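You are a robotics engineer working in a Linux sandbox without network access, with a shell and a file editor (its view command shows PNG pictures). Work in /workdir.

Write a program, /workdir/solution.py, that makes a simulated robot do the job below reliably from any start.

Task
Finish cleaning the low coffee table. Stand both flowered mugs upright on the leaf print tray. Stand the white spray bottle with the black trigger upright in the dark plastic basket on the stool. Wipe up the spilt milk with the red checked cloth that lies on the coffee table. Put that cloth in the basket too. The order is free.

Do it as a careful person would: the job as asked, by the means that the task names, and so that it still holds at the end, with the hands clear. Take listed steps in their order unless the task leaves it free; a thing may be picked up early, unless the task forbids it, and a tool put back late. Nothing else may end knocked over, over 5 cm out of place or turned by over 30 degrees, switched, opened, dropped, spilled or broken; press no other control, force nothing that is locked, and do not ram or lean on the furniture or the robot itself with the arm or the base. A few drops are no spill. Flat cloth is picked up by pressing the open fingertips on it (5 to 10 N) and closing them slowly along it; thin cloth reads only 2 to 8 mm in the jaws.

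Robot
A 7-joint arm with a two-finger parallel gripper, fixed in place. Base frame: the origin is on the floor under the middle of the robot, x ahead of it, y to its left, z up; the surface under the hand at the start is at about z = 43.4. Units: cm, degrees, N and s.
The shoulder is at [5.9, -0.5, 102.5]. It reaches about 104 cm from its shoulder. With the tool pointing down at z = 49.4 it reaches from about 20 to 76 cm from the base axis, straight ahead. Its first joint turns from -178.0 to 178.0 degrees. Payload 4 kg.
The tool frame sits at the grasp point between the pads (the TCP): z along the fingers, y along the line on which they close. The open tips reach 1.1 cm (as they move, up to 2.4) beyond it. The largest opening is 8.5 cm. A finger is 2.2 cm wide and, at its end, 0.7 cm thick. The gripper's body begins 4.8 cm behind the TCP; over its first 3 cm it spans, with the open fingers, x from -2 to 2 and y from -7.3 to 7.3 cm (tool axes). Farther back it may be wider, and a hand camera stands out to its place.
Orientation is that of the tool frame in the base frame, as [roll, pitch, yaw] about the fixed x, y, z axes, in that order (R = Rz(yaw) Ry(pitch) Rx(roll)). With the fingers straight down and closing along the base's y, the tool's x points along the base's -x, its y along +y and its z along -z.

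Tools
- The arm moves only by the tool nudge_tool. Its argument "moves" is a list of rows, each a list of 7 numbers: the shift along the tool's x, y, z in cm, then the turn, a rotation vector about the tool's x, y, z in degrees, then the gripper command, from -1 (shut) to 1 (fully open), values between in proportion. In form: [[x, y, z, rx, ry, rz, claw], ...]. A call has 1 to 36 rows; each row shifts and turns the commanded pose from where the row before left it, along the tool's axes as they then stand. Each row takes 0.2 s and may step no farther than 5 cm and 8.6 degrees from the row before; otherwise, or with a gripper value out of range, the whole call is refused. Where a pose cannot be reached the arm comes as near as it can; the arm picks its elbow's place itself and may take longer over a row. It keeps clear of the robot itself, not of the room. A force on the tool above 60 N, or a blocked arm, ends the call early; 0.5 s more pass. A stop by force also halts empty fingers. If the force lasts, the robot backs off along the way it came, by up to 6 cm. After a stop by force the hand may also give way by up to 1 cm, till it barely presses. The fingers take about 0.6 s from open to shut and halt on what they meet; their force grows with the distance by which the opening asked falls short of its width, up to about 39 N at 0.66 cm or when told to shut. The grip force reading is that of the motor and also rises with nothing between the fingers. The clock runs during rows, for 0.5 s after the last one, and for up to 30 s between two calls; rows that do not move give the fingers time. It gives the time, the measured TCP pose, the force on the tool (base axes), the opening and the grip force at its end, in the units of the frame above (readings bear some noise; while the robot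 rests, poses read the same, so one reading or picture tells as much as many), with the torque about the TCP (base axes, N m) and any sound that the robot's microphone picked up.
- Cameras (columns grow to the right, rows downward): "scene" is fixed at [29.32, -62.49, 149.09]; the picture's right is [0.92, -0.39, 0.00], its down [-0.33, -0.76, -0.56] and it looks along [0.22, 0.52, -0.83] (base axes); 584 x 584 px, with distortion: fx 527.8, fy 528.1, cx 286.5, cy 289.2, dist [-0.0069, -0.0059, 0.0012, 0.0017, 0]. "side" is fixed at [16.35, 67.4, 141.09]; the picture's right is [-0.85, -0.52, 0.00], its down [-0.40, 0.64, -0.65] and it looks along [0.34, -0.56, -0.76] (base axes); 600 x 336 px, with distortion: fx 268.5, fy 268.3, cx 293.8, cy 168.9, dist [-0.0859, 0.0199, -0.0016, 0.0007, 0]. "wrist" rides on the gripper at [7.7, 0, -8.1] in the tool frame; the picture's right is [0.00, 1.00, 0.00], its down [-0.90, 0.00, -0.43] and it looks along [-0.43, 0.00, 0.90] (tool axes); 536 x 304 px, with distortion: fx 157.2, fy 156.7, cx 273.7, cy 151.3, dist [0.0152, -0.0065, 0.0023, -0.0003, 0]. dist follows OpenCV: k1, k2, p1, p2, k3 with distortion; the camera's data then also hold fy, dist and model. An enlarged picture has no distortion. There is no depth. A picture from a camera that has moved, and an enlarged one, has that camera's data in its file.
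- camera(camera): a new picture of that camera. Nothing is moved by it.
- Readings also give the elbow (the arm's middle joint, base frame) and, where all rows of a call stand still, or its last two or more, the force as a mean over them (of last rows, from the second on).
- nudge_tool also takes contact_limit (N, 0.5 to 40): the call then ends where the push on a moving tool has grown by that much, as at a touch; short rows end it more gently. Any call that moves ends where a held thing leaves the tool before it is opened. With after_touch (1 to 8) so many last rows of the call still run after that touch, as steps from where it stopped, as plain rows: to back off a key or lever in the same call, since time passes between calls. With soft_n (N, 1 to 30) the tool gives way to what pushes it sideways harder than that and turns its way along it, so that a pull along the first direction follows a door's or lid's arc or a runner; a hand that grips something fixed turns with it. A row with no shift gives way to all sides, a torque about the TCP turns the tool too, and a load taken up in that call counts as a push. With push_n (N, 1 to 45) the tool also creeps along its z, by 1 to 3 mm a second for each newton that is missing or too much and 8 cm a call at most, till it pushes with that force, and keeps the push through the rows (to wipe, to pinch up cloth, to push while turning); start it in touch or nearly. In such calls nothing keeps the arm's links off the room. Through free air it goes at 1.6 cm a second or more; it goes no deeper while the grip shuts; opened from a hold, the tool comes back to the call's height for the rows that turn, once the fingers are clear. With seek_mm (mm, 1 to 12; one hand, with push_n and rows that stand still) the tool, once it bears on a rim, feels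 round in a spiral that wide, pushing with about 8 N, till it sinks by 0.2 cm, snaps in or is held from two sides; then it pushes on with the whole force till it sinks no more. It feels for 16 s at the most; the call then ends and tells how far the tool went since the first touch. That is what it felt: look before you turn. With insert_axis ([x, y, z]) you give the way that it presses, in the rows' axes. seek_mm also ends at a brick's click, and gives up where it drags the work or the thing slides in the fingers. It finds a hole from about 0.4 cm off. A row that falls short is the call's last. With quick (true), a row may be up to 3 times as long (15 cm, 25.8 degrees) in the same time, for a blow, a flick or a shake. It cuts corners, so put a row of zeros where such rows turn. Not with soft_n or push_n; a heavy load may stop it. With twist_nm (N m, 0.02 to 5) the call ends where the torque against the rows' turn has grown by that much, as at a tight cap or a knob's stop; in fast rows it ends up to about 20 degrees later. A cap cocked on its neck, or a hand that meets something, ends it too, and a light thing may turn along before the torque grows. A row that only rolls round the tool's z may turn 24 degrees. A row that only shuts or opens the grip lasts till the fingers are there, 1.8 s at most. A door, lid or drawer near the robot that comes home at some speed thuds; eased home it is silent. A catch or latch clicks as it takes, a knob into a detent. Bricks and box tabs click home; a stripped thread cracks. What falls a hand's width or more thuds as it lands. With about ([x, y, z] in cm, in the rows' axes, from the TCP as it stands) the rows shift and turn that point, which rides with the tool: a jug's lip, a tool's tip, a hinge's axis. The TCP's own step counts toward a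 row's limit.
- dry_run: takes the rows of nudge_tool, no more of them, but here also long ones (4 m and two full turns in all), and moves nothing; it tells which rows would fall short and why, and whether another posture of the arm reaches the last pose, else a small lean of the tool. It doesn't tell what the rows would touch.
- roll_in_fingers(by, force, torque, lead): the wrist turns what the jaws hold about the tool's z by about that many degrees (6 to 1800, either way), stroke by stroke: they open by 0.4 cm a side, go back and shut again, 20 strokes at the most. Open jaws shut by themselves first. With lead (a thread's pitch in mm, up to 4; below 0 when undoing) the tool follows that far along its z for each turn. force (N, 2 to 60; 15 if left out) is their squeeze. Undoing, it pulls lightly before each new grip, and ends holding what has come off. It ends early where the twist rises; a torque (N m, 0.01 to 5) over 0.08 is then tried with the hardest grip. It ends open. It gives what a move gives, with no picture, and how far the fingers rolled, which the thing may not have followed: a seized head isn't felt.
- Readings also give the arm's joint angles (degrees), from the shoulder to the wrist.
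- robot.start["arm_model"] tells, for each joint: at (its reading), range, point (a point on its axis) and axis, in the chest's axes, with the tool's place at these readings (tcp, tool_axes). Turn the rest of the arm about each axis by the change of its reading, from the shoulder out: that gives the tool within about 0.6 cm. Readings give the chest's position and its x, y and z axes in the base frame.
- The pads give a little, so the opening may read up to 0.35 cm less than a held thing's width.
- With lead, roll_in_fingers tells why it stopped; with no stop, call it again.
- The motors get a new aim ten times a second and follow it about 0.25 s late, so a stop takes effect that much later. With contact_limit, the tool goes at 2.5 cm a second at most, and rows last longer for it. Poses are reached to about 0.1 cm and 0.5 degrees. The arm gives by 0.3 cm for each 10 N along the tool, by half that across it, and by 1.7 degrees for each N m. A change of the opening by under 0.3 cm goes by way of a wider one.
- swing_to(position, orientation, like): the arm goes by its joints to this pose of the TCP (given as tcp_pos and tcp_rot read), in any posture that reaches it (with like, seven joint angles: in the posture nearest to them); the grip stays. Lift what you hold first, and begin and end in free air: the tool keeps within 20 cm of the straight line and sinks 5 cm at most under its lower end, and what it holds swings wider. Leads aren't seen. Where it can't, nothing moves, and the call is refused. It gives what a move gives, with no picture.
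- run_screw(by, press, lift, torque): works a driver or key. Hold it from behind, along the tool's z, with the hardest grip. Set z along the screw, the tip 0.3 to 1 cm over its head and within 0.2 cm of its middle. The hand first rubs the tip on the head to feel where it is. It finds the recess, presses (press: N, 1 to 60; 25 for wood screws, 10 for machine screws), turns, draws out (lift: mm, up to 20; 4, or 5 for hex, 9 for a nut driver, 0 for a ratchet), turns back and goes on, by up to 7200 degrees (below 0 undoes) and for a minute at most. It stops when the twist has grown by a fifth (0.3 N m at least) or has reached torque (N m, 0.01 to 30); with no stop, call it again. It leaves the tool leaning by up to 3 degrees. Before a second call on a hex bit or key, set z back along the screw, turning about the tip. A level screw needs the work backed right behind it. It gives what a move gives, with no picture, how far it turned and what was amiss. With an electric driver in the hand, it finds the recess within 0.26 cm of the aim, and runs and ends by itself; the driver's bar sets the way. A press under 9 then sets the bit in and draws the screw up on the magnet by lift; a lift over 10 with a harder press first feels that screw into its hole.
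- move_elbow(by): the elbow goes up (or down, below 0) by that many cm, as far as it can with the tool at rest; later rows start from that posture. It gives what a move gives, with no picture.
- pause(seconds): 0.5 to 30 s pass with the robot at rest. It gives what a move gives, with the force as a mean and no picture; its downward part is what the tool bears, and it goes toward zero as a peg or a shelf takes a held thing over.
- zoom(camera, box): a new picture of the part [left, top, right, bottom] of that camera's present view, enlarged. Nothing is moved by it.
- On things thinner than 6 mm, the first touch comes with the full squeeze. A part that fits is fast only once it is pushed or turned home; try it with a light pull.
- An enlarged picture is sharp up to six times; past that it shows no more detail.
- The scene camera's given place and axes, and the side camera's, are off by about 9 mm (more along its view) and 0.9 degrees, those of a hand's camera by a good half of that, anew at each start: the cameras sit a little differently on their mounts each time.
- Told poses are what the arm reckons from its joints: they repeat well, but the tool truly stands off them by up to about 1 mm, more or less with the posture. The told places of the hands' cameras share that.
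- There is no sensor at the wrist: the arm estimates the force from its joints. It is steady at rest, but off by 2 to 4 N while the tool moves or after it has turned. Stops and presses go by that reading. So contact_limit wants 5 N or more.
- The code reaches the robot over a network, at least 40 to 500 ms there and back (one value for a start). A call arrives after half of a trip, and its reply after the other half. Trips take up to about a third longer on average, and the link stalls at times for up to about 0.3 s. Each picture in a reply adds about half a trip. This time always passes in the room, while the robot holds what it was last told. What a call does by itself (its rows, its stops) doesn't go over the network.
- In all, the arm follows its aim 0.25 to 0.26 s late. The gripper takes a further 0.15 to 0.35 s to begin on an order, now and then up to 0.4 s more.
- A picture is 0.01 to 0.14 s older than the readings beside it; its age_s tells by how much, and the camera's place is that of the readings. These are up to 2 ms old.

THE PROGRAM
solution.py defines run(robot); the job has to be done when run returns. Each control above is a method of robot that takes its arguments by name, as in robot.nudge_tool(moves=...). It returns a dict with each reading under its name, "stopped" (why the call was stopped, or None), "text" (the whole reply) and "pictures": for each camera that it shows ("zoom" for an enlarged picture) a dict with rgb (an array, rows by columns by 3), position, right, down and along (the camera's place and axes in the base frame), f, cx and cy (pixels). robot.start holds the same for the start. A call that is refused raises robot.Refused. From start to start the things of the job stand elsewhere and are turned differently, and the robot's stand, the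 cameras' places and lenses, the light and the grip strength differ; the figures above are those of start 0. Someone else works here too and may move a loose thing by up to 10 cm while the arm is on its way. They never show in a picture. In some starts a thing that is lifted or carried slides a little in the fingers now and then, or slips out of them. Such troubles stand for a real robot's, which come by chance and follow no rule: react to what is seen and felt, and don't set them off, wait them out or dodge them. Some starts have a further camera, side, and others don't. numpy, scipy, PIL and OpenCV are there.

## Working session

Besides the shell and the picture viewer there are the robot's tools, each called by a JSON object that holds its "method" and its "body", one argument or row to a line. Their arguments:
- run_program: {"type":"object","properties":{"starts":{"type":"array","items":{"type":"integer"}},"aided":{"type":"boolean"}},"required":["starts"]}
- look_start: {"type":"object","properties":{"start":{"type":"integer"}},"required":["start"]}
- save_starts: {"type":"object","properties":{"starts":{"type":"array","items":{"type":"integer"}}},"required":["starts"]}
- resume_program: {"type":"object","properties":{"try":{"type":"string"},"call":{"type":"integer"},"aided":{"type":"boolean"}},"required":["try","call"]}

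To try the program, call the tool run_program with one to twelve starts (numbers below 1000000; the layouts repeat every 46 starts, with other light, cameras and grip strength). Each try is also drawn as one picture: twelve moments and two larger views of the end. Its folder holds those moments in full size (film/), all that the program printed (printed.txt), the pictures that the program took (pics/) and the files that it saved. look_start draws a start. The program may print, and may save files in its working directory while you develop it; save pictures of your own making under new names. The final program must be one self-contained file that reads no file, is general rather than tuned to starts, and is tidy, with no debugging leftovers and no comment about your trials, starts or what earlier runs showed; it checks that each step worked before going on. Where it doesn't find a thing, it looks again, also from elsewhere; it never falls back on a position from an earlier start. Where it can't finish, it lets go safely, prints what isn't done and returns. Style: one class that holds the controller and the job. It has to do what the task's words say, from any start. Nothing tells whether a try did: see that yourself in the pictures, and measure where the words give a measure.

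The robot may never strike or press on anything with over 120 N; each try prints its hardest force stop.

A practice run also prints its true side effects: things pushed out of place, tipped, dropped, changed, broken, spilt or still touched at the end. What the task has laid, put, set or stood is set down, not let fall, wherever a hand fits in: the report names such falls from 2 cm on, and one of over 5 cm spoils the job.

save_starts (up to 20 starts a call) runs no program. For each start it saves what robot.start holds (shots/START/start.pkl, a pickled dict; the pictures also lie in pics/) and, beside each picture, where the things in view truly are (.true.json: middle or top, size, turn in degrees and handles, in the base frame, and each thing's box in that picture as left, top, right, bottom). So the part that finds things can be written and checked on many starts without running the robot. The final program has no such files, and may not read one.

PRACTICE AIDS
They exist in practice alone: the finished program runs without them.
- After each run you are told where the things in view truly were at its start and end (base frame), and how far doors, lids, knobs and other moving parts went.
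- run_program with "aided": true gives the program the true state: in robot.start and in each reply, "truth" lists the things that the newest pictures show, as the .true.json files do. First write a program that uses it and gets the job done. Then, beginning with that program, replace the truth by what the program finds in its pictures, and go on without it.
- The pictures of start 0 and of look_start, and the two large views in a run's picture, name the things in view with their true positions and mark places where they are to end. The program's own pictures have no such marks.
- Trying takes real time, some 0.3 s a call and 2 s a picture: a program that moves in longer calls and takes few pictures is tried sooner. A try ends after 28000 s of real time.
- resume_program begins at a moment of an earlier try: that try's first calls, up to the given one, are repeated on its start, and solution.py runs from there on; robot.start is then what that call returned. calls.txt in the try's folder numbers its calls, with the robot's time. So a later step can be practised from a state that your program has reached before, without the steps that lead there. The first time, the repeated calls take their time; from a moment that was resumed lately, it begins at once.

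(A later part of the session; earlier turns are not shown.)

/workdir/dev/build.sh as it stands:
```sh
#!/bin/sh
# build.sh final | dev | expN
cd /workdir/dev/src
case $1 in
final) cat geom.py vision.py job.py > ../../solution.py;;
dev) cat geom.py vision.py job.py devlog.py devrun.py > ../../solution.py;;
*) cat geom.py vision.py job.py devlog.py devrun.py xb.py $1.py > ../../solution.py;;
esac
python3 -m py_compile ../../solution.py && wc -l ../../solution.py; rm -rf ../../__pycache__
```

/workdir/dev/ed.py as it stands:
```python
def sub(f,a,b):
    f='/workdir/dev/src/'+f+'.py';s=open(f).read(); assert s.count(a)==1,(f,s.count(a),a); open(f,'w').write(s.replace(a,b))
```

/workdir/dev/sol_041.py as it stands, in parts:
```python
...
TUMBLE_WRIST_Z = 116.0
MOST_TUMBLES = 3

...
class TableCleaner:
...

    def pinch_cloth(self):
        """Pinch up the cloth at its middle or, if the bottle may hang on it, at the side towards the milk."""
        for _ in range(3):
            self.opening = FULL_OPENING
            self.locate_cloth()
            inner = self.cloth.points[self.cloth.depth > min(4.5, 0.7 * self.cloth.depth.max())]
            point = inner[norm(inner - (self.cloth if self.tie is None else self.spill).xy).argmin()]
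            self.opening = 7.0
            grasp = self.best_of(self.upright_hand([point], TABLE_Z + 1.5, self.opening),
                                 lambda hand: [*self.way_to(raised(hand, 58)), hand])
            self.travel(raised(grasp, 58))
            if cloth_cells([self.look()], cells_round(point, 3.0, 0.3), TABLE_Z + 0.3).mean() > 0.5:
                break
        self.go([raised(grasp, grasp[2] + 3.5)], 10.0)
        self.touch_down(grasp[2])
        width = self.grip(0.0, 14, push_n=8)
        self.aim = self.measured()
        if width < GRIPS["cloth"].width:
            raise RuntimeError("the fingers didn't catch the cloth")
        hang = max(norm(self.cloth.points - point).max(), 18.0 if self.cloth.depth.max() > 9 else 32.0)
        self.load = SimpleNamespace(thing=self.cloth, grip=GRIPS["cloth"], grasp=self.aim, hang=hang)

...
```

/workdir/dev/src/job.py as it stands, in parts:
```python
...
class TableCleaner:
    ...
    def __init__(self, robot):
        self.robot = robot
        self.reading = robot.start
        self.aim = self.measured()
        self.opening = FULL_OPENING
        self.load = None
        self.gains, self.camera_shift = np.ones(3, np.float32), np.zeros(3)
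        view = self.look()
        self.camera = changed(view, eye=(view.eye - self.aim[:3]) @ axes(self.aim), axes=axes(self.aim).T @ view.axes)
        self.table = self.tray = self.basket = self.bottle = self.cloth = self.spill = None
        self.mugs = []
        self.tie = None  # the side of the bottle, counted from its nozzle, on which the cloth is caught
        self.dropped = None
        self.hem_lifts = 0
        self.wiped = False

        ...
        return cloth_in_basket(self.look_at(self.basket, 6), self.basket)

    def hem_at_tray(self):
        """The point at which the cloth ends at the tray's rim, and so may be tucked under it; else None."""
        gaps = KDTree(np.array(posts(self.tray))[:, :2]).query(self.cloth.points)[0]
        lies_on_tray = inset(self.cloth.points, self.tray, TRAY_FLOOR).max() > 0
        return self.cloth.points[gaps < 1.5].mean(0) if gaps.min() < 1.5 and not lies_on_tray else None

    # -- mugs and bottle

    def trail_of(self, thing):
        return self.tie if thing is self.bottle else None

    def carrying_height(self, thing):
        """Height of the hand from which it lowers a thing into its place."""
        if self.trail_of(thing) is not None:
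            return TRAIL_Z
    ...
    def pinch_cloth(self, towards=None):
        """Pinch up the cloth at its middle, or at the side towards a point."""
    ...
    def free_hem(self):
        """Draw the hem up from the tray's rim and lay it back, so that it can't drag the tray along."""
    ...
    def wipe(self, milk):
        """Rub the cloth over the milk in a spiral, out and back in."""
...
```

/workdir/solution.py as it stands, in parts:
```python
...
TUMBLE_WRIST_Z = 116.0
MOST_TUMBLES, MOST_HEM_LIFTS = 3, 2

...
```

```bash
cd /workdir/dev; sed -n 400,772p src/job.py
```

```text
            for heading in polar(point)[1] + np.arange(-120, 121, 10):
                hand = pose(point, heading, grasp[4])
                cost = strain(hand) + strain(raised(hand, self.carrying_height(thing)))
                if cost < np.inf:
                    facing = heading + held_turn(thing, grasp) - side
                    cost += 6 * max(0.0, -unit(facing)[0]) if trail is None else 20 * (1 + unit(facing + trail)[0])
                    options.append((cost + crowding(clearance(hand, grip.opening, obstacles)), hand))
        return options

    def grasps(self, thing):
        """(cost, pose) pairs for taking a mug round its wall or the bottle by its head."""
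        grip, obstacles, options = GRIPS[thing.kind], self.obstacles(but=thing), []
        for lean, side in itertools.product(grip.leans, (0, 180)):
            found = []
            for turn, tilt in itertools.product(grip.turns, grip.tilts):
                hand = pose(at_height(thing.xy, thing.z + grip.rise), thing.yaw + side - turn, lean, tilt)
                cost = strain(hand) + 0.08 * lean + 0.5 * abs(tilt) + 4 * unit(turn)[1] ** 2
                if cost < np.inf:
                    gap = min(clearance(raised(hand, hand[2] + up), grip.opening, obstacles) for up in (0, 4, 8))
                    found.append((cost + crowding(gap), hand))
            for cost, hand in sorted(found, key=lambda option: option[0])[:3]:
                options.append((cost + min([np.inf, *(place[0] for place in self.places(thing, hand))]), hand))
        return options

    def rated(self, hand, opening, but=None):
        """Cost of a pose, for the arm and for the things round the hand."""
        cost = strain(hand)
        return cost + crowding(clearance(hand, opening, self.obstacles(but))) if cost < np.inf else cost

    def approach(self, options, grip):
        """Bring the open hand over the best of (cost, pose) pairs, and give that pose."""
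        self.opening = grip.opening
        grasp = self.best_of(options, lambda hand: [*self.way_to(raised(hand, hand[2] + 7)), hand])
        self.travel(raised(grasp, grasp[2] + 7))
        return grasp

    def take_hold(self, thing, grip, grasp):
        if not self.feel_way(grasp) and self.aim[2] > grasp[2] + 1.5:
            raise RuntimeError(f"the fingers met something on their way round the {thing.kind}")
        self.grip(grip.width - 0.4, 6)
        if not -0.7 < self.grip(0.0) - grip.width < 1.2:
            raise RuntimeError(f"the {thing.kind} isn't between the fingers")
        self.load = SimpleNamespace(thing=thing, grip=grip, grasp=grasp, hang=grip.rise)

    def pick_up(self, thing, options):
        """Take hold of an upright thing; gives up, with False, if it has been moved meanwhile."""
        grasp = self.approach(options, GRIPS[thing.kind])
        seen = self.glance(thing)
        if seen:
            if thing.kind == "mug":
                grasp[:2] = (seen.xy + thing.xy) / 2
            self.take_hold(thing, GRIPS[thing.kind], grasp)
        return bool(seen)

    def put_down(self, spot, rise, heading, lean):
        """Set the load down on the table, with the hand's heading as near as may be to the given one."""
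        hands = [pose([*spot, TABLE_Z + rise], heading + turn, lean) for turn in range(-180, 180, 10)]
        options = [(self.rated(hand, FULL_OPENING) + 0.04 * abs(hand[3] - heading), hand) for hand in hands]
        place = self.best_of(options, self.way_to)
        self.travel(raised(place, place[2] + HEADROOM))
        self.touch_down(place[2])
        self.release()

    def carry_home(self, places, z):
        """Take the load to height z over the best of the places that `places` gives, and give that
        place. If the tray or basket has been moved meanwhile, follow it."""
        home, confirmed = self.home(self.load.thing), False
        for _ in range(4):
            place = self.best_of(places(), lambda hand: [*self.way_to(within_reach(raised(hand, z))), hand])
            self.travel(within_reach(raised(place, z)))
            if confirmed or self.glance(home):
                return place
            before = changed(home)
            self.locate(home)
            confirmed = not has_moved(home, before)
        raise RuntimeError(f"the {home.kind} doesn't keep still")

    def tumble(self, spot):
        """Tip the held mug mouth downward over a spot and roll it to and fro, so that a cloth
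        caught on its wall works off over the rim."""
        def tipped(lean):
            return within_reach(pose([*spot, TUMBLE_WRIST_Z - HAND_LENGTH * unit(lean)[0]], polar(spot)[1], lean))

        self.go(arc(within_reach(raised(self.aim, 70)), tipped(20)), 10.0)
        for sense in (1, -1):
            for lean, rolls in ((110, (165, -330, 330, -165)), (150, (90, -180, 90)), (20, ())):
                self.go([tipped(step) for step in np.linspace(self.aim[4], lean, 9)], 20.0)
                self.send([[0, 0, 0, 0, 0, float(sense * step), -1] for roll in rolls
                           for step in np.diff(np.linspace(0, roll, abs(roll) // 22 + 2))])
        self.go([within_reach(pose([*spot, 60], polar(spot)[1], self.load.grasp[4]))])
        self.cloth.xy = spot

    def free_mug(self, mug):
        """Stand a mug clear of the cloth, working the cloth off it if it comes along."""
        grip = GRIPS["mug"]
        for _ in range(MOST_TUMBLES + 4):
            self.opening = FULL_OPENING
            self.locate_cloth()
            self.locate(mug)
            if not self.touches_cloth(mug, 3.5):
                return
            if mug.lifts > (MOST_TUMBLES if self.tie is None else 0):
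                break
            away = bearing(mug.xy - self.cloth.points[norm(self.cloth.points - mug.xy) < 12].mean(0))
            hands = [pose([*mug.xy, mug.z + grip.rise], mug.yaw + side - turn, lean)
                     for side, turn, lean in itertools.product((0, 180), grip.turns, grip.leans)]
            costs = [self.rated(hand, grip.opening, mug) + 0.3 * hand[4] - 8 * unit(hand[3] - away)[0]
                     for hand in hands]
            if self.pick_up(mug, list(zip(costs, hands))):
                taken, heading = self.cloth.points, self.aim[3]
                if mug.lifts:
                    self.tumble(self.free_spot(mug.xy, 24, (56, 72)))
                    taken = cells_round(self.cloth.xy, 14, 2).reshape(-1, 2)
                spot = self.free_spot(mug.xy, 15, taken=[taken])
                heading += bearing(spot - self.cloth.xy) - away
                self.put_down(spot, grip.rise, heading, self.load.grasp[4])
                mug.lifts += 1
        raise RuntimeError("the cloth is caught on the mug")

    def stand_up(self, mug, fallen):
        """Take a fallen mug across its axis and stand it on a free spot. If the hand can't
        come at it in the right way for that, lay it there with its mouth towards the robot."""
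        grip, top = GRIPS["mug"], bearing(fallen.axis)

        def upended(hand):
            """The lean at which the hand stands the mug down, and how far that leaves it from upright."""
            sideways, _, along = fallen.axis @ axes(hand)
            lean = bearing([-along, sideways])
            return np.clip(lean, *STANDING_LEANS), abs(lean - np.clip(lean, *STANDING_LEANS))

        options = []
        for side, over_mouth, spin in itertools.product((0, 180), range(-55, 46, 5), range(-30, 31, 6)):
            square = axes(pose(fallen.middle, top + side, -over_mouth * unit(side)[0]))
            point = fallen.middle + (1.3 if square[:, 2] @ fallen.axis < 0.36 else -1.0) * fallen.axis
            hand = pose_of(point, Rotation.from_rotvec(spin * fallen.axis, degrees=True).as_matrix() @ square)
            lean, miss = upended(hand)
            cost = 0.3 * miss + 0.1 * abs(spin) + 0.03 * abs(lean - 30)
            options.append((cost + self.rated(hand, grip.opening, mug), hand))
        grasp = self.approach(options, grip)
        self.take_hold(mug, grip, grasp)
        spot, (lean, miss) = self.free_spot(mug.xy, 16, (52, 64), self.cloth_on_table()), upended(grasp)
        if miss > 12:
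            self.put_down(spot, 3.5, polar(spot)[1] + 180 + grasp[3] - top, grasp[4])
        else:
            partway = 0.4 * grasp[4] + 0.6 * lean
            self.go([within_reach(pose(grasp[:3] + up * UP, grasp[3], partway)) for up in (13, 20)], 8.0)
            self.put_down(spot, grip.rise, grasp[3], lean)

    def right_mug(self, mug):
        """See how a mug that may have fallen has come to rest, and stand it up if need be."""
        others = [other for other in self.mugs if other is not mug]
        for _ in range(3):
            self.hover(mug.xy, 82.0)
            views = [self.look(at_height(mug.xy + 12 * way, TABLE_Z + 4), 12) for way in unit(np.arange(0, 360, 60))]
            if not self.recognise(mug, views):
                mug.xy = most_flowers(views, mug.xy, 22, others)
            views = self.views_round(mug.xy, (-120, 0, 120), 66)
            fallen = not self.recognise(mug, views) and mug_pose(views, most_flowers(views, mug.xy, 8, others))
            if not fallen or fallen.axis[2] > unit(10)[0]:
                return
            mug.xy = fallen.middle[:2]
            self.stand_up(mug, fallen)

    def set_down(self):
        """Carry a mug or the bottle home and stand it there."""
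        thing, grasp = self.load.thing, self.load.grasp
        z = self.carrying_height(thing)
        self.go([raised(grasp, grasp[2] + 3), within_reach(raised(grasp, z))], 8.0)
        if self.trail_of(thing) is not None:
            self.load.hang = z - BASKET_RIM_Z - HEADROOM
        place = self.carry_home(lambda: self.places(thing, grasp), z)
        if self.trail_of(thing) is not None:
            inward = np.r_[unit(bearing(self.basket.xy - place[:2])), 0, 0, 0, 0]
            self.go([within_reach(raised(place + across * inward, place[2] + up))
                     for across, up in ((3, z - place[2]), (3, 30), (7, 18), (7, 12), (0, 7))], 8.0)
        self.touch_down(place[2])
        self.release()

    def put_away(self, thing):
        """Stand a mug on the tray or the bottle in the basket, and see that it stands there."""
        for _ in range(4):
            self.opening = FULL_OPENING
            self.locate(self.home(thing))
            for other in self.mugs:
                if other is not thing and norm(other.xy - thing.xy) < 25:
                    self.inspect(other)
            self.locate(thing)
            if self.is_home(thing) and thing is not self.dropped:
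                return
            if self.pick_up(thing, self.grasps(thing)):
                self.set_down()
        raise RuntimeError(f"the {thing.kind} doesn't stay where it is put")

    # -- cloth and milk

    def upright_hand(self, points, z, opening):
        """(cost, pose) pairs for a hand that is to work at all these points, posed at the first."""
        obstacles, options = self.obstacles(), []
        for turn, lean in itertools.product(range(-120, 121, 10), range(0, 45, 5)):
            hands = [pose([*point, z], polar(points[0])[1] + turn, lean) for point in points]
            cost = max(map(strain, hands)) + 0.15 * lean
            if cost < np.inf:
                options.append((cost + crowding(min(clearance(hand, opening, obstacles) for hand in hands)), hands[0]))
        return options

    def pinch_cloth(self, towards=None):
        """Pinch up the cloth at its middle, or at the side towards a point."""
        for _ in range(3):
            self.opening = FULL_OPENING
            self.locate_cloth()
            inner = self.cloth.points[self.cloth.depth > min(4.5, 0.7 * self.cloth.depth.max())]
            point = inner[norm(inner - (self.cloth.xy if towards is None else towards)).argmin()]
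            self.opening = 7.0
            grasp = self.best_of(self.upright_hand([point], TABLE_Z + 1.5, self.opening),
                                 lambda hand: [*self.way_to(raised(hand, 58)), hand])
            self.travel(raised(grasp, 58))
            if cloth_cells([self.look()], cells_round(point, 3.0, 0.3), TABLE_Z + 0.3).mean() > 0.5:
                break
        self.go([raised(grasp, grasp[2] + 3.5)], 10.0)
        self.touch_down(grasp[2])
        width = self.grip(0.0, 14, push_n=8)
        self.aim = self.measured()
        if width < GRIPS["cloth"].width:
            raise RuntimeError("the fingers didn't catch the cloth")
        hang = max(norm(self.cloth.points - point).max(), 18.0 if self.cloth.depth.max() > 9 else 32.0)
        self.load = SimpleNamespace(thing=self.cloth, grip=GRIPS["cloth"], grasp=self.aim, hang=hang)

    def free_hem(self):
        """Draw the hem up from the tray's rim and lay it back, so that it can't drag the tray along."""
        self.locate(self.tray)
        self.locate_cloth()
        while (hem := self.hem_at_tray()) is not None and self.hem_lifts < MOST_HEM_LIFTS:
            self.pinch_cloth(hem)
            self.hem_lifts += 1
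            out = np.r_[hem - self.aim[:2], 0, 0, 0, 0]
            self.go([within_reach(raised(self.aim + share * out, TABLE_Z + up))
                     for share, up in ((0.3, 7), (0.6, 13), (-0.8, 13), (-0.8, 4))], 4.5)
            self.release()
            self.opening = FULL_OPENING
            self.locate_cloth()

    def wipe(self, milk):
        """Rub the cloth over the milk in a spiral, out and back in."""
        centre, radius = cv2.minEnclosingCircle(np.float32(milk.points))
        radius = np.clip(radius, 3.0, 9.0)
        angles = np.arange(0, 360 * (radius / 1.7 + 2.5), 15.0)
        spread = np.minimum(1.7 * angles, 3.4 * (angles[-1] - angles)).clip(0, 360 * radius) / 360
        track = turned(centre + spread[:, None] * unit(angles) - self.table.xy, -self.table.yaw)
        track = self.table.xy + turned(track.clip(3.5 - self.table.half, self.table.half - 3.5), self.table.yaw)
        options = self.upright_hand(track[::7], TABLE_Z + GRIPS["cloth"].rise, 0.5)
        if self.tie is None:
            hand = self.best_of(options, self.way_to)
            self.travel(raised(hand, hand[2] + self.load.hang))
        else:
            hand = self.best_of(options, lambda hand: arc(self.aim, hand))
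            self.go(arc(raised(self.aim, 51), raised(hand, 51)), 6.0)
        self.go([raised(hand, hand[2] + 3.5)], 10.0)
        self.touch_down(hand[2] + 0.4)
        self.follow([np.r_[point, self.aim[2], hand[3:]] for point in track], 7.0, push_n=6)
        if self.reading["stopped"]:
            raise RuntimeError("the cloth was held up on the table")
        self.wiped = True

    def lay_aside(self):
        """Lay the cloth down beside the wiped place, and see whether it has drawn the bottle along."""
        pull = bearing(self.spill.xy - self.bottle.xy)
        spots = [self.spill.xy + 14 * unit(pull + turn) for turn in (-100, 100)]
        spot = max(spots, key=lambda point: inset(point, self.table, self.table.half))
        end = within_reach(np.r_[spot, 50.0, self.aim[3:]])
        self.go([raised(self.aim, 50), end], 6.0)
        self.release()
        stood, self.opening = self.bottle.xy, FULL_OPENING
        self.bottle.xy = stood + 8 * unit(pull)
        self.locate(self.bottle)
        caught = norm(self.bottle.xy - self.spill.xy) < 27
        self.tie = bearing(spot - self.bottle.xy) - self.bottle.yaw if caught else None

    def wipe_up(self):
        """Wipe till no milk is left."""
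        if self.tie is not None and not self.wiped:
            self.free_hem()
        for _ in range(4):
            milk = self.milk_left()
            if milk.area < 0.6:
                if self.wiped:
                    return
                milk = self.spill = find_spill(self.sweep(), self.table, self.standing()) or self.spill
            if not self.load:
                self.pinch_cloth(None if self.tie is None else self.spill.xy)
            self.wipe(milk)
            if self.tie is not None:
                self.lay_aside()
        raise RuntimeError("milk is still on the table")

    def cloth_places(self):
        """(cost, pose) pairs for laying the cloth in the half of the basket that the bottle leaves free."""
        along = unit(self.basket.yaw)
        point = self.basket.xy - 4.8 * np.sign((self.bottle.xy - self.basket.xy) @ along) * along
        return [(cost + 5 * abs(unit(hand[3]) @ along), hand)
                for cost, hand in self.upright_hand([point], BASKET_FLOOR_Z + 7, GRIPS["cloth"].opening)]

    def stow_cloth(self):
        """Lay the cloth in the basket, and see that all of it is inside."""
        for _ in range(3):
            if not self.load:
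                self.opening = FULL_OPENING
                if self.cloth_is_stowed():
                    return
                if self.tie is not None and not self.is_home(self.bottle):
                    break
                self.tie = None
                self.pinch_cloth()
            place = self.carry_home(self.cloth_places, BASKET_RIM_Z + self.load.hang + HEADROOM)
            self.go([raised(place, self.aim[2] - 5), raised(place, place[2] + 5)], 8.0)
            self.feel_way(place)
            self.release()
        raise RuntimeError("the cloth doesn't lie in the basket")

    # -- the job

    def let_go(self):
        """Free the hand: put back what it holds, and take it up."""
        self.aim = self.measured()
        if self.load:
            grasp = self.load.grasp
            with suppress(RuntimeError, self.robot.Refused):
                if self.load.thing is not self.cloth or self.tie is None:
                    self.follow(self.way_to(raised(grasp, grasp[2] + HEADROOM)), 12.0)
                    self.touch_down(grasp[2])
        with suppress(RuntimeError, self.robot.Refused):
            if self.load:
                self.release()
            self.grip(min(max(self.opening, self.reading["gripper_width"] + 3), FULL_OPENING), 3)
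            self.follow([within_reach(raised(self.aim, max(self.aim[2], 74)))], 10.0)

    def attempt(self, name, step, *arguments):
        """Do a step, several times over if need be; tell whether it is done."""
        for _ in range(5):
            try:
                step(*arguments)
                return True
            except (RuntimeError, self.robot.Refused) as trouble:
                print(f"{name}: {trouble}")
                self.let_go()
        return False

    def steps(self):
        """The parts of the job in order. A bottle that has caught the cloth waits till the milk is gone."""
        bottle = [("bottle into the basket", self.put_away, self.bottle)]
        mugs = []
        for mug in sorted(self.mugs, key=self.touches_cloth):
            mugs += [("mug off the cloth", self.free_mug, mug)] * self.touches_cloth(mug)
            mugs += [("mug onto the tray", self.put_away, mug)]
        milk = [("milk wiped up", self.wipe_up)]
        cloth = [("cloth into the basket", self.stow_cloth)]
        return (bottle + mugs + milk if self.tie is None else mugs + milk + bottle) + cloth

    def work(self):
        if not self.attempt("looking round", self.survey):
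            print("Not done: the whole job")
            return
        steps, done = self.steps(), []
        for name, step, *things in steps:
            done.append(self.attempt(name, step, *things))
            if step == self.free_mug and not done[-1]:
                break
        for worked, (name, step, *things) in itertools.zip_longest(done, steps):
            if not worked or (step == self.put_away and not self.attempt(name, step, *things)):
                print(f"Not done: {name}")


def run(robot):
    TableCleaner(robot).work()
```

```bash
cd /workdir/dev; python3 - <<'E'
exec(open('ed.py').read())
s=open('src/job.py').read()
a=s.index('    def hem_at_tray'); b=s.index('    # -- mugs and bottle')
s=s[:a]+s[b:]
a=s.index('    def free_hem'); b=s.index('    def wipe(self')
s=s[:a]+s[b:]
open('src/job.py','w').write(s)
sub('job','        self.hem_lifts = 0\n','')
sub('job','''    def pinch_cloth(self, towards=None):
        """Pinch up the cloth at its middle, or at the side towards a point."""''','''    def pinch_cloth(self):
        """Pinch up the cloth at its middle or, if the bottle may hang on it, at the side towards the milk."""''')
sub('job','(self.cloth.xy if towards is None else towards)).argmin()]','(self.cloth if self.tie is None else self.spill).xy).argmin()]')
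sub('job','''        if self.tie is not None and not self.wiped:
            self.free_hem()
''','')
sub('job','self.pinch_cloth(None if self.tie is None else self.spill.xy)','self.pinch_cloth()')
sub('geom','MOST_TUMBLES, MOST_HEM_LIFTS = 3, 2','MOST_TUMBLES = 3')
E
sh build.sh final; diff sol_041.py ../solution.py; cp ../solution.py sol_046.py; cat src/vision.py
```

```text
1416 ../../solution.py
638a639,648
> def cloth_in_basket(view, basket):
>     """Whether the cloth shows in the shade of the basket, with none of it over the rim."""
>     cells = cells_round(basket.xy, 14, 0.4)
>     colours = cv2.GaussianBlur(sample(view, at_height(cells, BASKET_FLOOR_Z + 3))[0], (0, 0), 1.5)
>     reddish = (redness(colours) > 0.11) & (warmth(colours) > 0.2)
>     cloth = find_cloth([view], basket.xy, 20, BASKET_RIM_Z, 10.0)
>     over_rim = cloth and inset(cloth.points, basket, SHAPES["basket"].box).min() < 0.3
>     return reddish[inset(cells, basket, BASKET_FLOOR) > 0].mean() > 0.1 and not over_rim
> 
> 
1028d1037
<         """Look whether the cloth lies in the basket, with none of it over the rim."""
1030,1031c1039
<         cloth = find_cloth([self.look_at(self.basket, 6)], self.basket.xy, 20, BASKET_RIM_Z, 10.0)
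<         return bool(cloth) and inset(cloth.points, self.basket, SHAPES["basket"].box).min() > 0.3
---
>         return cloth_in_basket(self.look_at(self.basket, 6), self.basket)


# ---------------------------------------------------------------- pictures

def view_of(picture, hand, opening):
    """A picture of the hand's camera, with the part that the fingers hide marked."""
    view = SimpleNamespace(
        eye=np.array(picture["position"], float),
        axes=np.stack([picture[name] for name in ("right", "down", "along")], 1),
        focal=np.array([picture["f"], picture.get("fy", picture["f"])]),
        middle=np.array([picture["cx"], picture["cy"]]),
        lens=picture.get("dist", np.zeros(5)),
        colours=cv2.GaussianBlur(np.float32(picture["rgb"]), (0, 0), 0.6),
        free=np.ones(picture["rgb"].shape[:2], np.float32))
    half, tip = opening / 2, 2.6 - 1.3 * (opening / FULL_OPENING) ** 2
    pad = [(1.3, half - 0.2, tip), (1.3, half + 1.0, tip), (1.3, half - 0.2, tip - 5), (1.3, half + 1.6, tip - 4)]
    link = [(2.0, half, tip - 4.2), (2.0, half + 2.6, tip - 5.4), (2.0, 0.0, -7.0), (2.0, 6.5, -8.0)]
    for part in (pad, link):
        for side in (1, -1):
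            corners = np.array([(front * x, side * y, z) for x, y, z in part for front in (1, -1)])
            hide(view, hand[:3] + corners @ axes(hand).T)
    return view


def project(view, points):
    local = (np.asarray(points) - view.eye) @ view.axes
    depth = np.maximum(local[..., 2], 0.05 * norm(local))
    x, y = local[..., 0] / depth, local[..., 1] / depth
    k1, k2, p1, p2, k3 = view.lens
    square = np.minimum(x * x + y * y, 4.0)
    scale = 1 + square * (k1 + square * (k2 + square * k3)) + 2 * (p1 * y + p2 * x)
    return np.stack([x * scale + p2 * square, y * scale + p1 * square], -1) * view.focal + view.middle


def hide(view, corners):
    """Mark what lies behind a convex body as unseen."""
    cv2.fillConvexPoly(view.free, cv2.convexHull(np.int32(project(view, corners).round())), 0.0)


def sample(view, points):
    """Colours at a two-dimensional array of points, and which of these are seen."""
    pixels = np.float32(project(view, points))
    colours = cv2.remap(view.colours, pixels, None, cv2.INTER_LINEAR, borderMode=cv2.BORDER_REPLICATE)
    return colours, cv2.remap(view.free, pixels, None, cv2.INTER_LINEAR) > 0.99


def cells_round(centre, reach, step):
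    ticks = step * np.arange(-int(reach / step), int(reach / step) + 1)
    return np.stack(np.meshgrid(centre[0] + ticks, centre[1] + ticks, indexing="ij"), -1)


def mean_of(views, cells, z, measure):
    """A measure of the colours on a level plane, averaged over views, the steepest counting most."""
    points = at_height(cells, z)
    total, weights = 0.0, 0.02
    for view in views:
        colours, seen = sample(view, points)
        weight = cv2.erode(np.uint8(seen), np.ones((5, 5))) * ((view.eye[2] - z) / norm(points - view.eye)) ** 4
        total, weights = total + np.atleast_3d(measure(colours)) * weight[..., None], weights + weight
    return np.float32(total / weights[..., None]).squeeze()


def darkest(views, cells, z):
    """The darkest colour that views show at each cell, which leaves out glare, and how many see it."""
    points = at_height(cells, z)
    colours, seen = map(np.array, zip(*(sample(view, points) for view in views)))
    seen &= np.array([norm(cells - view.eye[:2]) < 1.6 * (view.eye[2] - z) for view in views])
    choice = np.where(seen, colours[..., 2], np.inf).argmin(0)
    return np.take_along_axis(colours, choice[None, ..., None], 0)[0], seen.sum(0)


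def patches(mask):
    """The connected parts of a mask, the largest first."""
    labels, count = ndimage.label(mask)
    return sorted((labels == k + 1 for k in range(count)), key=np.sum, reverse=True)


# ---------------------------------------------------------------- colours

def warmth(colours):
    return np.log((colours[..., 0] + 6.0) / (colours[..., 2] + 6.0))


def redness(colours):
    """High for the cloth, wet or dry, and low for wood, whether or not it shines."""
    return np.log(colours + 8.0) @ np.float32([1.0, -1.55, 0.55])


def is_white(colours):
    return (colours[..., 2] > 85) & (warmth(colours) < 0.09)


def is_black(colours):
    return (colours.max(-1) < 60) & (abs(colours[..., 0] - colours[..., 2]) < 13)


def is_wood(colours):
    return (warmth(colours) > 0.45) & (colours[..., 0] > 24)


def is_cloth(colours):
    return (redness(colours) > 0.17) & (colours[..., 0] > 1.2 * colours[..., 1] + 5) & (warmth(colours) < 1.0)


def burnt_out(view):
    """The level of green above which a view shows no more detail."""
    return 0.96 * view.colours[..., 1].max()


def colour_gains(views):
    """Gains that bring the floor, the commonest pale thing in sight, to its proper colour."""
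    colours = np.concatenate([view.colours[::3, ::3].reshape(-1, 3) for view in views])
    level = np.percentile(colours[:, 1], 90)
    pale = colours[colours[:, 1] > 0.6 * level]
    return np.float32(FLOOR_COLOUR / np.median(pale / pale[:, 1:2], 0) / level)


# ---------------------------------------------------------------- finding things

def find_table(views):
    """The rectangle round the large stretches of wood."""
    cells = cells_round((45.0, 0.0), 100.0, 0.5)
    wood = mean_of(views, cells, TABLE_Z, lambda colours: is_wood(cv2.blur(colours, (3, 3)))) > 0.5
    wood = ndimage.binary_opening(wood, np.ones((5, 5)))
    parts = patches(ndimage.maximum_filter(wood, 21))
    if not parts or (wood & parts[0]).sum() < 6000:
        return None
    centre, size, yaw = cv2.minAreaRect(np.float32(cells[wood & parts[0]]))
    return SimpleNamespace(xy=np.array(centre), yaw=yaw, half=np.array(size) / 2)


def edge_directions(colours):
    """Directions in which a picture gets paler; short where it hardly does."""
    slope = np.stack(np.gradient(cv2.GaussianBlur(np.log(colours[..., 2] + 12), (0, 0), 1.0)), -1)
    return slope / (norm(slope)[..., None] + 0.08)


def box_scores(views, kind, z, cells, step, yaws):
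    """How well the tray or the basket fits at each cell, and at which of these turns."""
    shape = SHAPES[kind]
    field = mean_of(views, cells, z + shape.rise, edge_directions)
    points, normals = rounded_box(*shape.box, step / 2)
    half = int(norm(points).max() / step) + 1
    scores = []
    for yaw in yaws:
        kernel = np.zeros((2 * half + 1, 2 * half + 1, 2), np.float32)
        rows, columns = np.int32((turned(points, yaw) / step).round() + half).T
        np.add.at(kernel, (rows, columns), -shape.contrast * turned(normals, yaw) / len(points))
        scores.append(sum(cv2.filter2D(field[..., k], -1, kernel[..., k]) for k in (0, 1)))
    filling = mean_of(views, cells, z + shape.rise, is_white if shape.contrast > 0 else is_black)
    filling = ndimage.uniform_filter(filling, int(2 * shape.box[1] / step))
    return np.max(scores, 0) * np.minimum(filling / shape.filled, 1.0), yaws[np.argmax(scores, 0)]


def mug_scores(views, z, cells, step):
    """How well a thin bright ring of a mug's size fits round each cell."""
    def ring(colours):
        _, green, blue = cv2.split(cv2.GaussianBlur(colours, (0, 0), 0.12 / step))
        total, burnt = 0.0, green > burnt_out(views[0])
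        for way in unit(np.arange(0, 360, 15)):
            def at(shade, out):
                return np.roll(shade, -np.int32((way * (MUG_RADIUS + out) / step).round()), (0, 1))

            over_inside = at(blue, -0.2) - np.minimum(at(blue, -0.95), at(blue, -1.4))
            over_outside = at(green, -0.2) - at(green, 0.55) + 12 * at(burnt, 0.55)
            total = total + (np.minimum(over_inside, over_outside) / 16).clip(-0.3, 1.0) / 24
        return ndimage.maximum_filter(total, 3) * 0.9 + total * 0.1
    return mean_of(views, cells, z + MUG_HEIGHT, ring)


def bottle_scores(views, z, cells, step):
    """How well a white body under a black head fits at each cell."""
    levels = [(2.0, is_white, 6.0), (9.0, is_white, 6.0), (16.5, is_black, 2.5), (19.5, is_black, 1.5)]
    shares = [ndimage.uniform_filter(mean_of(views, cells, z + rise, colour), int(size / step))
              for rise, colour, size in levels]
    return np.sqrt(np.prod(shares, 0).clip(0))


def candidates(views, kind, z, centre, reach, count=1, yaws=np.arange(0.0, 180.0, 3.0)):
    """The places round a centre at which a thing standing at height z fits best."""
    shape = SHAPES[kind]
    step, apart = (shape.step, 1.5 * shape.box[1]) if reach > 30 else (shape.step / 2, 0.6 * shape.box[1])
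    cells = cells_round(centre, reach + shape.box[0] + 1, step)
    if kind in ("tray", "basket"):
        scores, yaws = box_scores(views, kind, z, cells, step, yaws)
    else:
        scores = (mug_scores if kind == "mug" else bottle_scores)(views, z, cells, step)
        yaws = np.zeros_like(scores)
    scores, found = np.where(norm(cells - centre) <= reach, scores, -1.0), []
    for _ in range(count):
        at = np.unravel_index(scores.argmax(), scores.shape)
        found.append(SimpleNamespace(kind=kind, xy=cells[at], yaw=yaws[at], z=z, score=scores[at]))
        scores[norm(cells - cells[at]) < apart] = -1.0
    return found


def outline(thing, eye):
    """Points and outward normals of the edge that a thing shows to an eye above it."""
    shape = SHAPES[thing.kind]
    points, normals = (turned(part, thing.yaw) for part in rounded_box(*shape.box, 0.2 + shape.box[0] / 40))
    points = at_height(thing.xy + points - (thing.kind == "basket") * BASKET_LIP * normals, thing.z + shape.rise)
    if thing.kind == "bottle":
        foot = at_height(thing.xy + BOTTLE_RADIUS * normals, thing.z + 1.0)
        upper, lower = (((p - eye)[:, :2] * normals).sum(1) / (eye[2] - p[:, 2]) for p in (points, foot))
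        points = np.where((lower > upper)[:, None], foot, points)
    return points, normals


def edges_near(view, thing, reach):
    """The outline in a view: points, normals, how far out the edge shows, and where it is clear."""
    points, normals = outline(thing, view.eye)
    offsets = np.linspace(-reach, reach, 61)
    colours, seen = sample(view, points[:, None] + offsets[:, None] * at_height(normals, 0.0)[:, None])
    shade = np.sqrt(colours[..., 1])
    if thing.kind == "basket":  # only the first step from the black wall to the lip counts
        shade = np.minimum.accumulate(shade[:, ::-1], axis=1)[:, ::-1]
        shade = np.minimum(shade, shade[:, :1] + 1.3)
    fall = -SHAPES[thing.kind].contrast * ndimage.gaussian_filter1d(shade, 3.0, order=1)
    best = (fall * (1 - 0.5 * (offsets / reach) ** 2)).argmax(1)
    seen = seen.all(1)
    if thing.kind == "mug":
        seen &= colours[:, offsets > 0, 1].min(1) < burnt_out(view)
    return points[seen], normals[seen], offsets[best][seen], fall.max(1)[seen] > 0.05


def fitted(thing, views, first_reaches=()):
    """The thing, moved onto the edges, with how much larger it looks and the share of its
    outline that is borne out: in all, and along the weaker of its two axes."""
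    for reach in (*first_reaches, 0.9, 0.6, 0.5):
        points, normals, offsets, clear = map(np.concatenate, zip(*(edges_near(v, thing, reach) for v in views)))
        if clear.sum() < 12:
            return changed(thing, support=0.0, weaker_support=0.0, growth=0.0)
        lever = (turned(points[:, :2] - thing.xy, 90) * normals).sum(1)
        slopes, shift = np.c_[normals, np.radians(lever), np.ones(len(lever))], np.zeros(4)
        for tolerance in reach * np.array([1.0, 0.5, 0.3, 0.2, 0.2]):
            weighted = slopes.T * clear / (1 + ((offsets - slopes @ shift) / tolerance) ** 2) ** 2
            shift = np.linalg.solve(weighted @ slopes + np.diag([0.05, 0.05, 0.01, 2.0]), weighted @ offsets)
        borne_out = clear & (abs(offsets - slopes @ shift) < 0.3 * reach)
        facing = turned(normals, -thing.yaw) ** 2
        thing = changed(thing, xy=thing.xy + shift[:2], yaw=thing.yaw + shift[2], growth=shift[3],
                        support=borne_out.mean(), weaker_support=(borne_out @ facing / (facing.sum(0) + 2)).min())
    return thing


def camera_shift(views, mug):
    """How far the camera sits off its told place, in its own axes, from views of one mug's
    rim from different sides; None if they don't agree."""
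    rows, sides = [], []
    for view in views:
        rim = fitted(candidates([view], "mug", mug.z, mug.xy, 4.0)[0], [view])
        if rim.support < 0.6:
            return None
        sight = at_height(rim.xy, mug.z + MUG_HEIGHT) - view.eye
        rows.append(np.c_[np.eye(3)[:, :2], -view.axes])
        sides.append(view.eye + sight * MUG_RADIUS / (MUG_RADIUS + rim.growth) - UP * (mug.z + MUG_HEIGHT))
    rows, sides = np.vstack(rows), np.concatenate(sides)
    solution = np.linalg.lstsq(rows, sides, rcond=None)[0]
    return solution[2:] if abs(rows @ solution - sides).max() < 0.35 else None


def handle_direction(views, mug):
    """The direction in which a cream-coloured bar stands out from the rim."""
    angles = np.arange(0.0, 360.0, 2.0)
    scores = 0.0
    for view in views:
        strips = []
        for across in (-1.15, 0.0, 1.15):
            bar = np.array([(out, across, rise) for out, rise in HANDLE_TOP])
            points = np.array([at_height(mug.xy + turned(bar[:, :2], a), mug.z + bar[:, 2]) for a in angles])
            colours, seen = sample(view, points)
            strips.append(colours @ [-1.2, 3.4, -1.2])
        scores = scores + ((strips[1] - np.maximum(strips[0], strips[2])).clip(-20, 60) * seen).mean(1)
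    return angles[ndimage.gaussian_filter1d(scores, 2.0, mode="wrap").argmax()]


def nozzle_direction(views, bottle):
    """The direction in which the longer end of the bottle's dark head points."""
    angles = np.arange(0.0, 360.0, 1.0)
    scores = 0.0
    for view in views:
        strips = []
        for across in (-1.5, -0.6, 0.6, 1.5):
            bar = np.array([(out, across) for out in np.arange(-3.0, 6.1, 0.3)])
            colours, seen = sample(view, at_height([bottle.xy + turned(bar, a) for a in angles], bottle.z + 20.6))
            red, green, blue = np.moveaxis(colours, -1, 0)
            strips.append(((110 - green) / 40).clip(0, 1) * ((16 - red + blue) / 12).clip(0, 1) * seen)
        scores = scores + (strips[1] + strips[2] - 0.7 * (strips[0] + strips[3])).mean(1)
    return angles[ndimage.gaussian_filter1d(scores, 3.0, mode="wrap").argmax()]


def sightings(views, known, reach):
    """The upright things like a known one that close views show near its place, the clearest first."""
    kind, found = known.kind, []
    least_score, least_support = (0.5, 0.67) if kind == "mug" else (0.1, 0.45)
    yaws = known.yaw + np.arange(-48.0, 49.0, 3.0)
    for thing in candidates(views, kind, known.z, known.xy, reach, 12 if kind == "bottle" else 4, yaws):
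        if thing.score < least_score:
            break
        thing = fitted(thing, views, {"bottle": (2.0, 1.2), "basket": (1.5,)}.get(kind, ()))
        if thing.support > least_support and abs(thing.growth) < (0.25 if kind in ("mug", "bottle") else 0.6):
            if kind in ("mug", "bottle"):
                thing.yaw = (handle_direction if kind == "mug" else nozzle_direction)(views, thing)
            found.append(thing)
    return sorted(found, key=lambda thing: -thing.support - (kind != "bottle") * 2 * thing.score)


def has_moved(thing, before):
    turn = abs(wrap(2 * (thing.yaw - before.yaw))) / 2 if thing.kind in ("tray", "basket") else 0.0
    return norm(thing.xy - before.xy) > (1.4 if thing.kind == "basket" else 0.7) or turn > 6


def glaze_and_flowers(view, centre):
    """A view in three layers: how much a pixel looks like a mug's glaze, how much like its
    flowered wall, and how bright it is."""
    red, green, blue = np.moveaxis(view.colours, -1, 0)
    glaze = (green > 45) & (green > 0.9 * red) & (green < 1.4 * blue)
    glaze &= (green > 1.02 * blue) | (green > burnt_out(view))
    size = 0.4 * view.focal[0] / norm(view.eye - at_height(centre, TABLE_Z))
    flowers = np.prod([(cv2.GaussianBlur(np.float32(mask), (0, 0), size) / share).clip(0, 1)
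                       for mask, share in ((redness(view.colours) > 0.2, 0.12), (glaze, 0.4))], 0)
    glaze = cv2.GaussianBlur(np.float32(glaze), (0, 0), size / 2)
    return changed(view, colours=np.dstack([glaze - 0.5, flowers - 0.4, np.log(green + 8)]))


def most_flowers(views, centre, reach, others):
    """The most flowery place round a centre, apart from the other mugs; the centre if there is none."""
    views, cells = [glaze_and_flowers(view, centre) for view in views], cells_round(centre, reach, 0.5)
    flowers = ndimage.uniform_filter(mean_of(views, cells, TABLE_Z + 6, lambda layers: layers[..., 1] + 0.4), 11)
    for other in others:
        flowers[norm(cells - other.xy) < 6] = 0.0
    return cells.reshape(-1, 2)[flowers.argmax()] if flowers.max() > 0.1 else centre


def mug_fit(view, middles, tops):
    """How well mugs with these middles and axes fit a layered view: by their flowered wall
    and plain ends, and by the bright lip that tells the mouth from the foot."""
    sights = (view.eye - middles) / norm(view.eye - middles)[:, None]
    across, circle = np.cross(tops, sights), unit(np.arange(0, 360, 20))
    wall, mouth = norm(across), (tops * sights).sum(1)
    normals = circle @ np.stack([across, np.cross(across, tops)], 1) / wall[:, None, None]

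    def ring(rise, radius):
        layers, seen = sample(view, (middles + (rise - MUG_HEIGHT / 2) * tops)[:, None] + radius * normals)
        return np.moveaxis(layers, -1, 0) * seen

    body = lip = 0.0
    for rise in np.linspace(0.8, 7.4, 6):
        radius = 3.2 + 0.06 * rise
        edge = ring(rise, radius - 0.3)[0] - ring(rise, radius + 0.4)[0]
        body += wall * ((ring(rise, radius)[1] * circle[:, 1].clip(0)).mean(1) + 0.15 * edge[:, [0, 9]].mean(1))
    for sense, rise, radius in ((1, MUG_HEIGHT, 3.5), (-1, 0.0, 3.0)):
        glaze, flowers, shade = np.stack([ring(rise, radius + out) for out in np.linspace(-1.6, 0.4, 6)], 1)
        facing = (sense * mouth).clip(0)
        body += facing * (glaze - flowers - 0.4)[:5].mean((0, 2))
        lip += sense * facing * ((shade[3:].max(0) - shade[:3].min(0))[:, 10:].clip(-0.1, 0.2).mean(1) - 0.03)
    return body, lip


def mug_pose(views, spot):
    """The middle and the axis of a mug that leans or lies at a spot; None if none fits."""
    views = [glaze_and_flowers(view, spot) for view in views]
    chance, found = np.random.default_rng(0), []
    for axis in (UP, *at_height(unit(np.arange(0, 360, 45)), 0.2)):
        best, spread = np.r_[spot, TABLE_Z + 4.2, axis], np.array([2.2, 2.2, 0.8, 0.35, 0.35, 0.35])
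        for _ in range(16):
            poses = best + spread * chance.normal(size=(200, 6))
            poses[:, 2] = poses[:, 2].clip(TABLE_Z + 3.4)
            poses[:, 3:] /= norm(poses[:, 3:])[:, None]
            body, lip = np.mean([mug_fit(view, poses[:, :3], poses[:, 3:]) for view in views], 0)
            kept = poses[body.argsort()[-20:]]
            best, spread = kept.mean(0), 0.4 * spread + 0.6 * kept.std(0)
        found.append(SimpleNamespace(middle=best[:3], axis=best[3:] / norm(best[3:]), score=body.max() + lip.mean()))
    mug = max(found, key=lambda mug: mug.score)
    return mug if mug.score > 0.45 else None


def cloth_cells(views, cells, z):
    """Which cells of a level plane show the checked cloth."""
    shares = mean_of(views, cells, z, lambda colours: is_cloth(cv2.GaussianBlur(colours, (0, 0), 1.2)))
    return ndimage.binary_opening(cv2.blur(shares, (5, 5)) > 0.45, np.ones((3, 3)))


def find_cloth(views, centre, reach, z=TABLE_Z + 0.3, least_area=35.0):
    """The cloth as it lies: its middle, the points it covers, and how far each is from its hem."""
    cells = cells_round(centre, reach, 0.4)
    parts = patches(cloth_cells(views, cells, z))
    if not parts or parts[0].sum() * 0.4 ** 2 < least_area:
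        return None
    mask = ndimage.binary_fill_holes(parts[0])
    depth = 0.4 * ndimage.distance_transform_edt(mask)
    return SimpleNamespace(kind="cloth", xy=cells[mask].mean(0), yaw=0.0, points=cells[mask], depth=depth[mask])


def cloth_in_basket(view, basket):
    """Whether the cloth shows in the shade of the basket, with none of it over the rim."""
    cells = cells_round(basket.xy, 14, 0.4)
    colours = cv2.GaussianBlur(sample(view, at_height(cells, BASKET_FLOOR_Z + 3))[0], (0, 0), 1.5)
    reddish = (redness(colours) > 0.11) & (warmth(colours) > 0.2)
    cloth = find_cloth([view], basket.xy, 20, BASKET_RIM_Z, 10.0)
    over_rim = cloth and inset(cloth.points, basket, SHAPES["basket"].box).min() < 0.3
    return reddish[inset(cells, basket, BASKET_FLOOR) > 0].mean() > 0.1 and not over_rim


def find_milk(views, centre, reach, table, things):
    """The points of the table that two or more views all show white, where none of the things stands."""
    step = 0.4 if reach > 30 else 0.15
    cells = cells_round(centre, reach, step)
    colours, count = darkest(views, cells, TABLE_Z + 0.1)
    mask = is_white(colours) & (count > 1) & (inset(cells, table, table.half) > 1.0)
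    for thing in things:
        mask &= inset(cells, thing, SHAPES[thing.kind].box) < -2.0
    points = cells[ndimage.binary_opening(mask, np.ones((3, 3)))]
    return SimpleNamespace(kind="milk", points=points, area=len(points) * step ** 2)


def find_spill(views, table, things):
    """The place on the whole table with the most milk round it."""
    milk = find_milk(views, table.xy, 65, table, things)
    if milk.area < 5:
        return None
    middle = max(milk.points, key=lambda point: (norm(milk.points - point) < 4).sum())
    return changed(milk, xy=middle, points=milk.points[norm(milk.points - middle) < 7])
```

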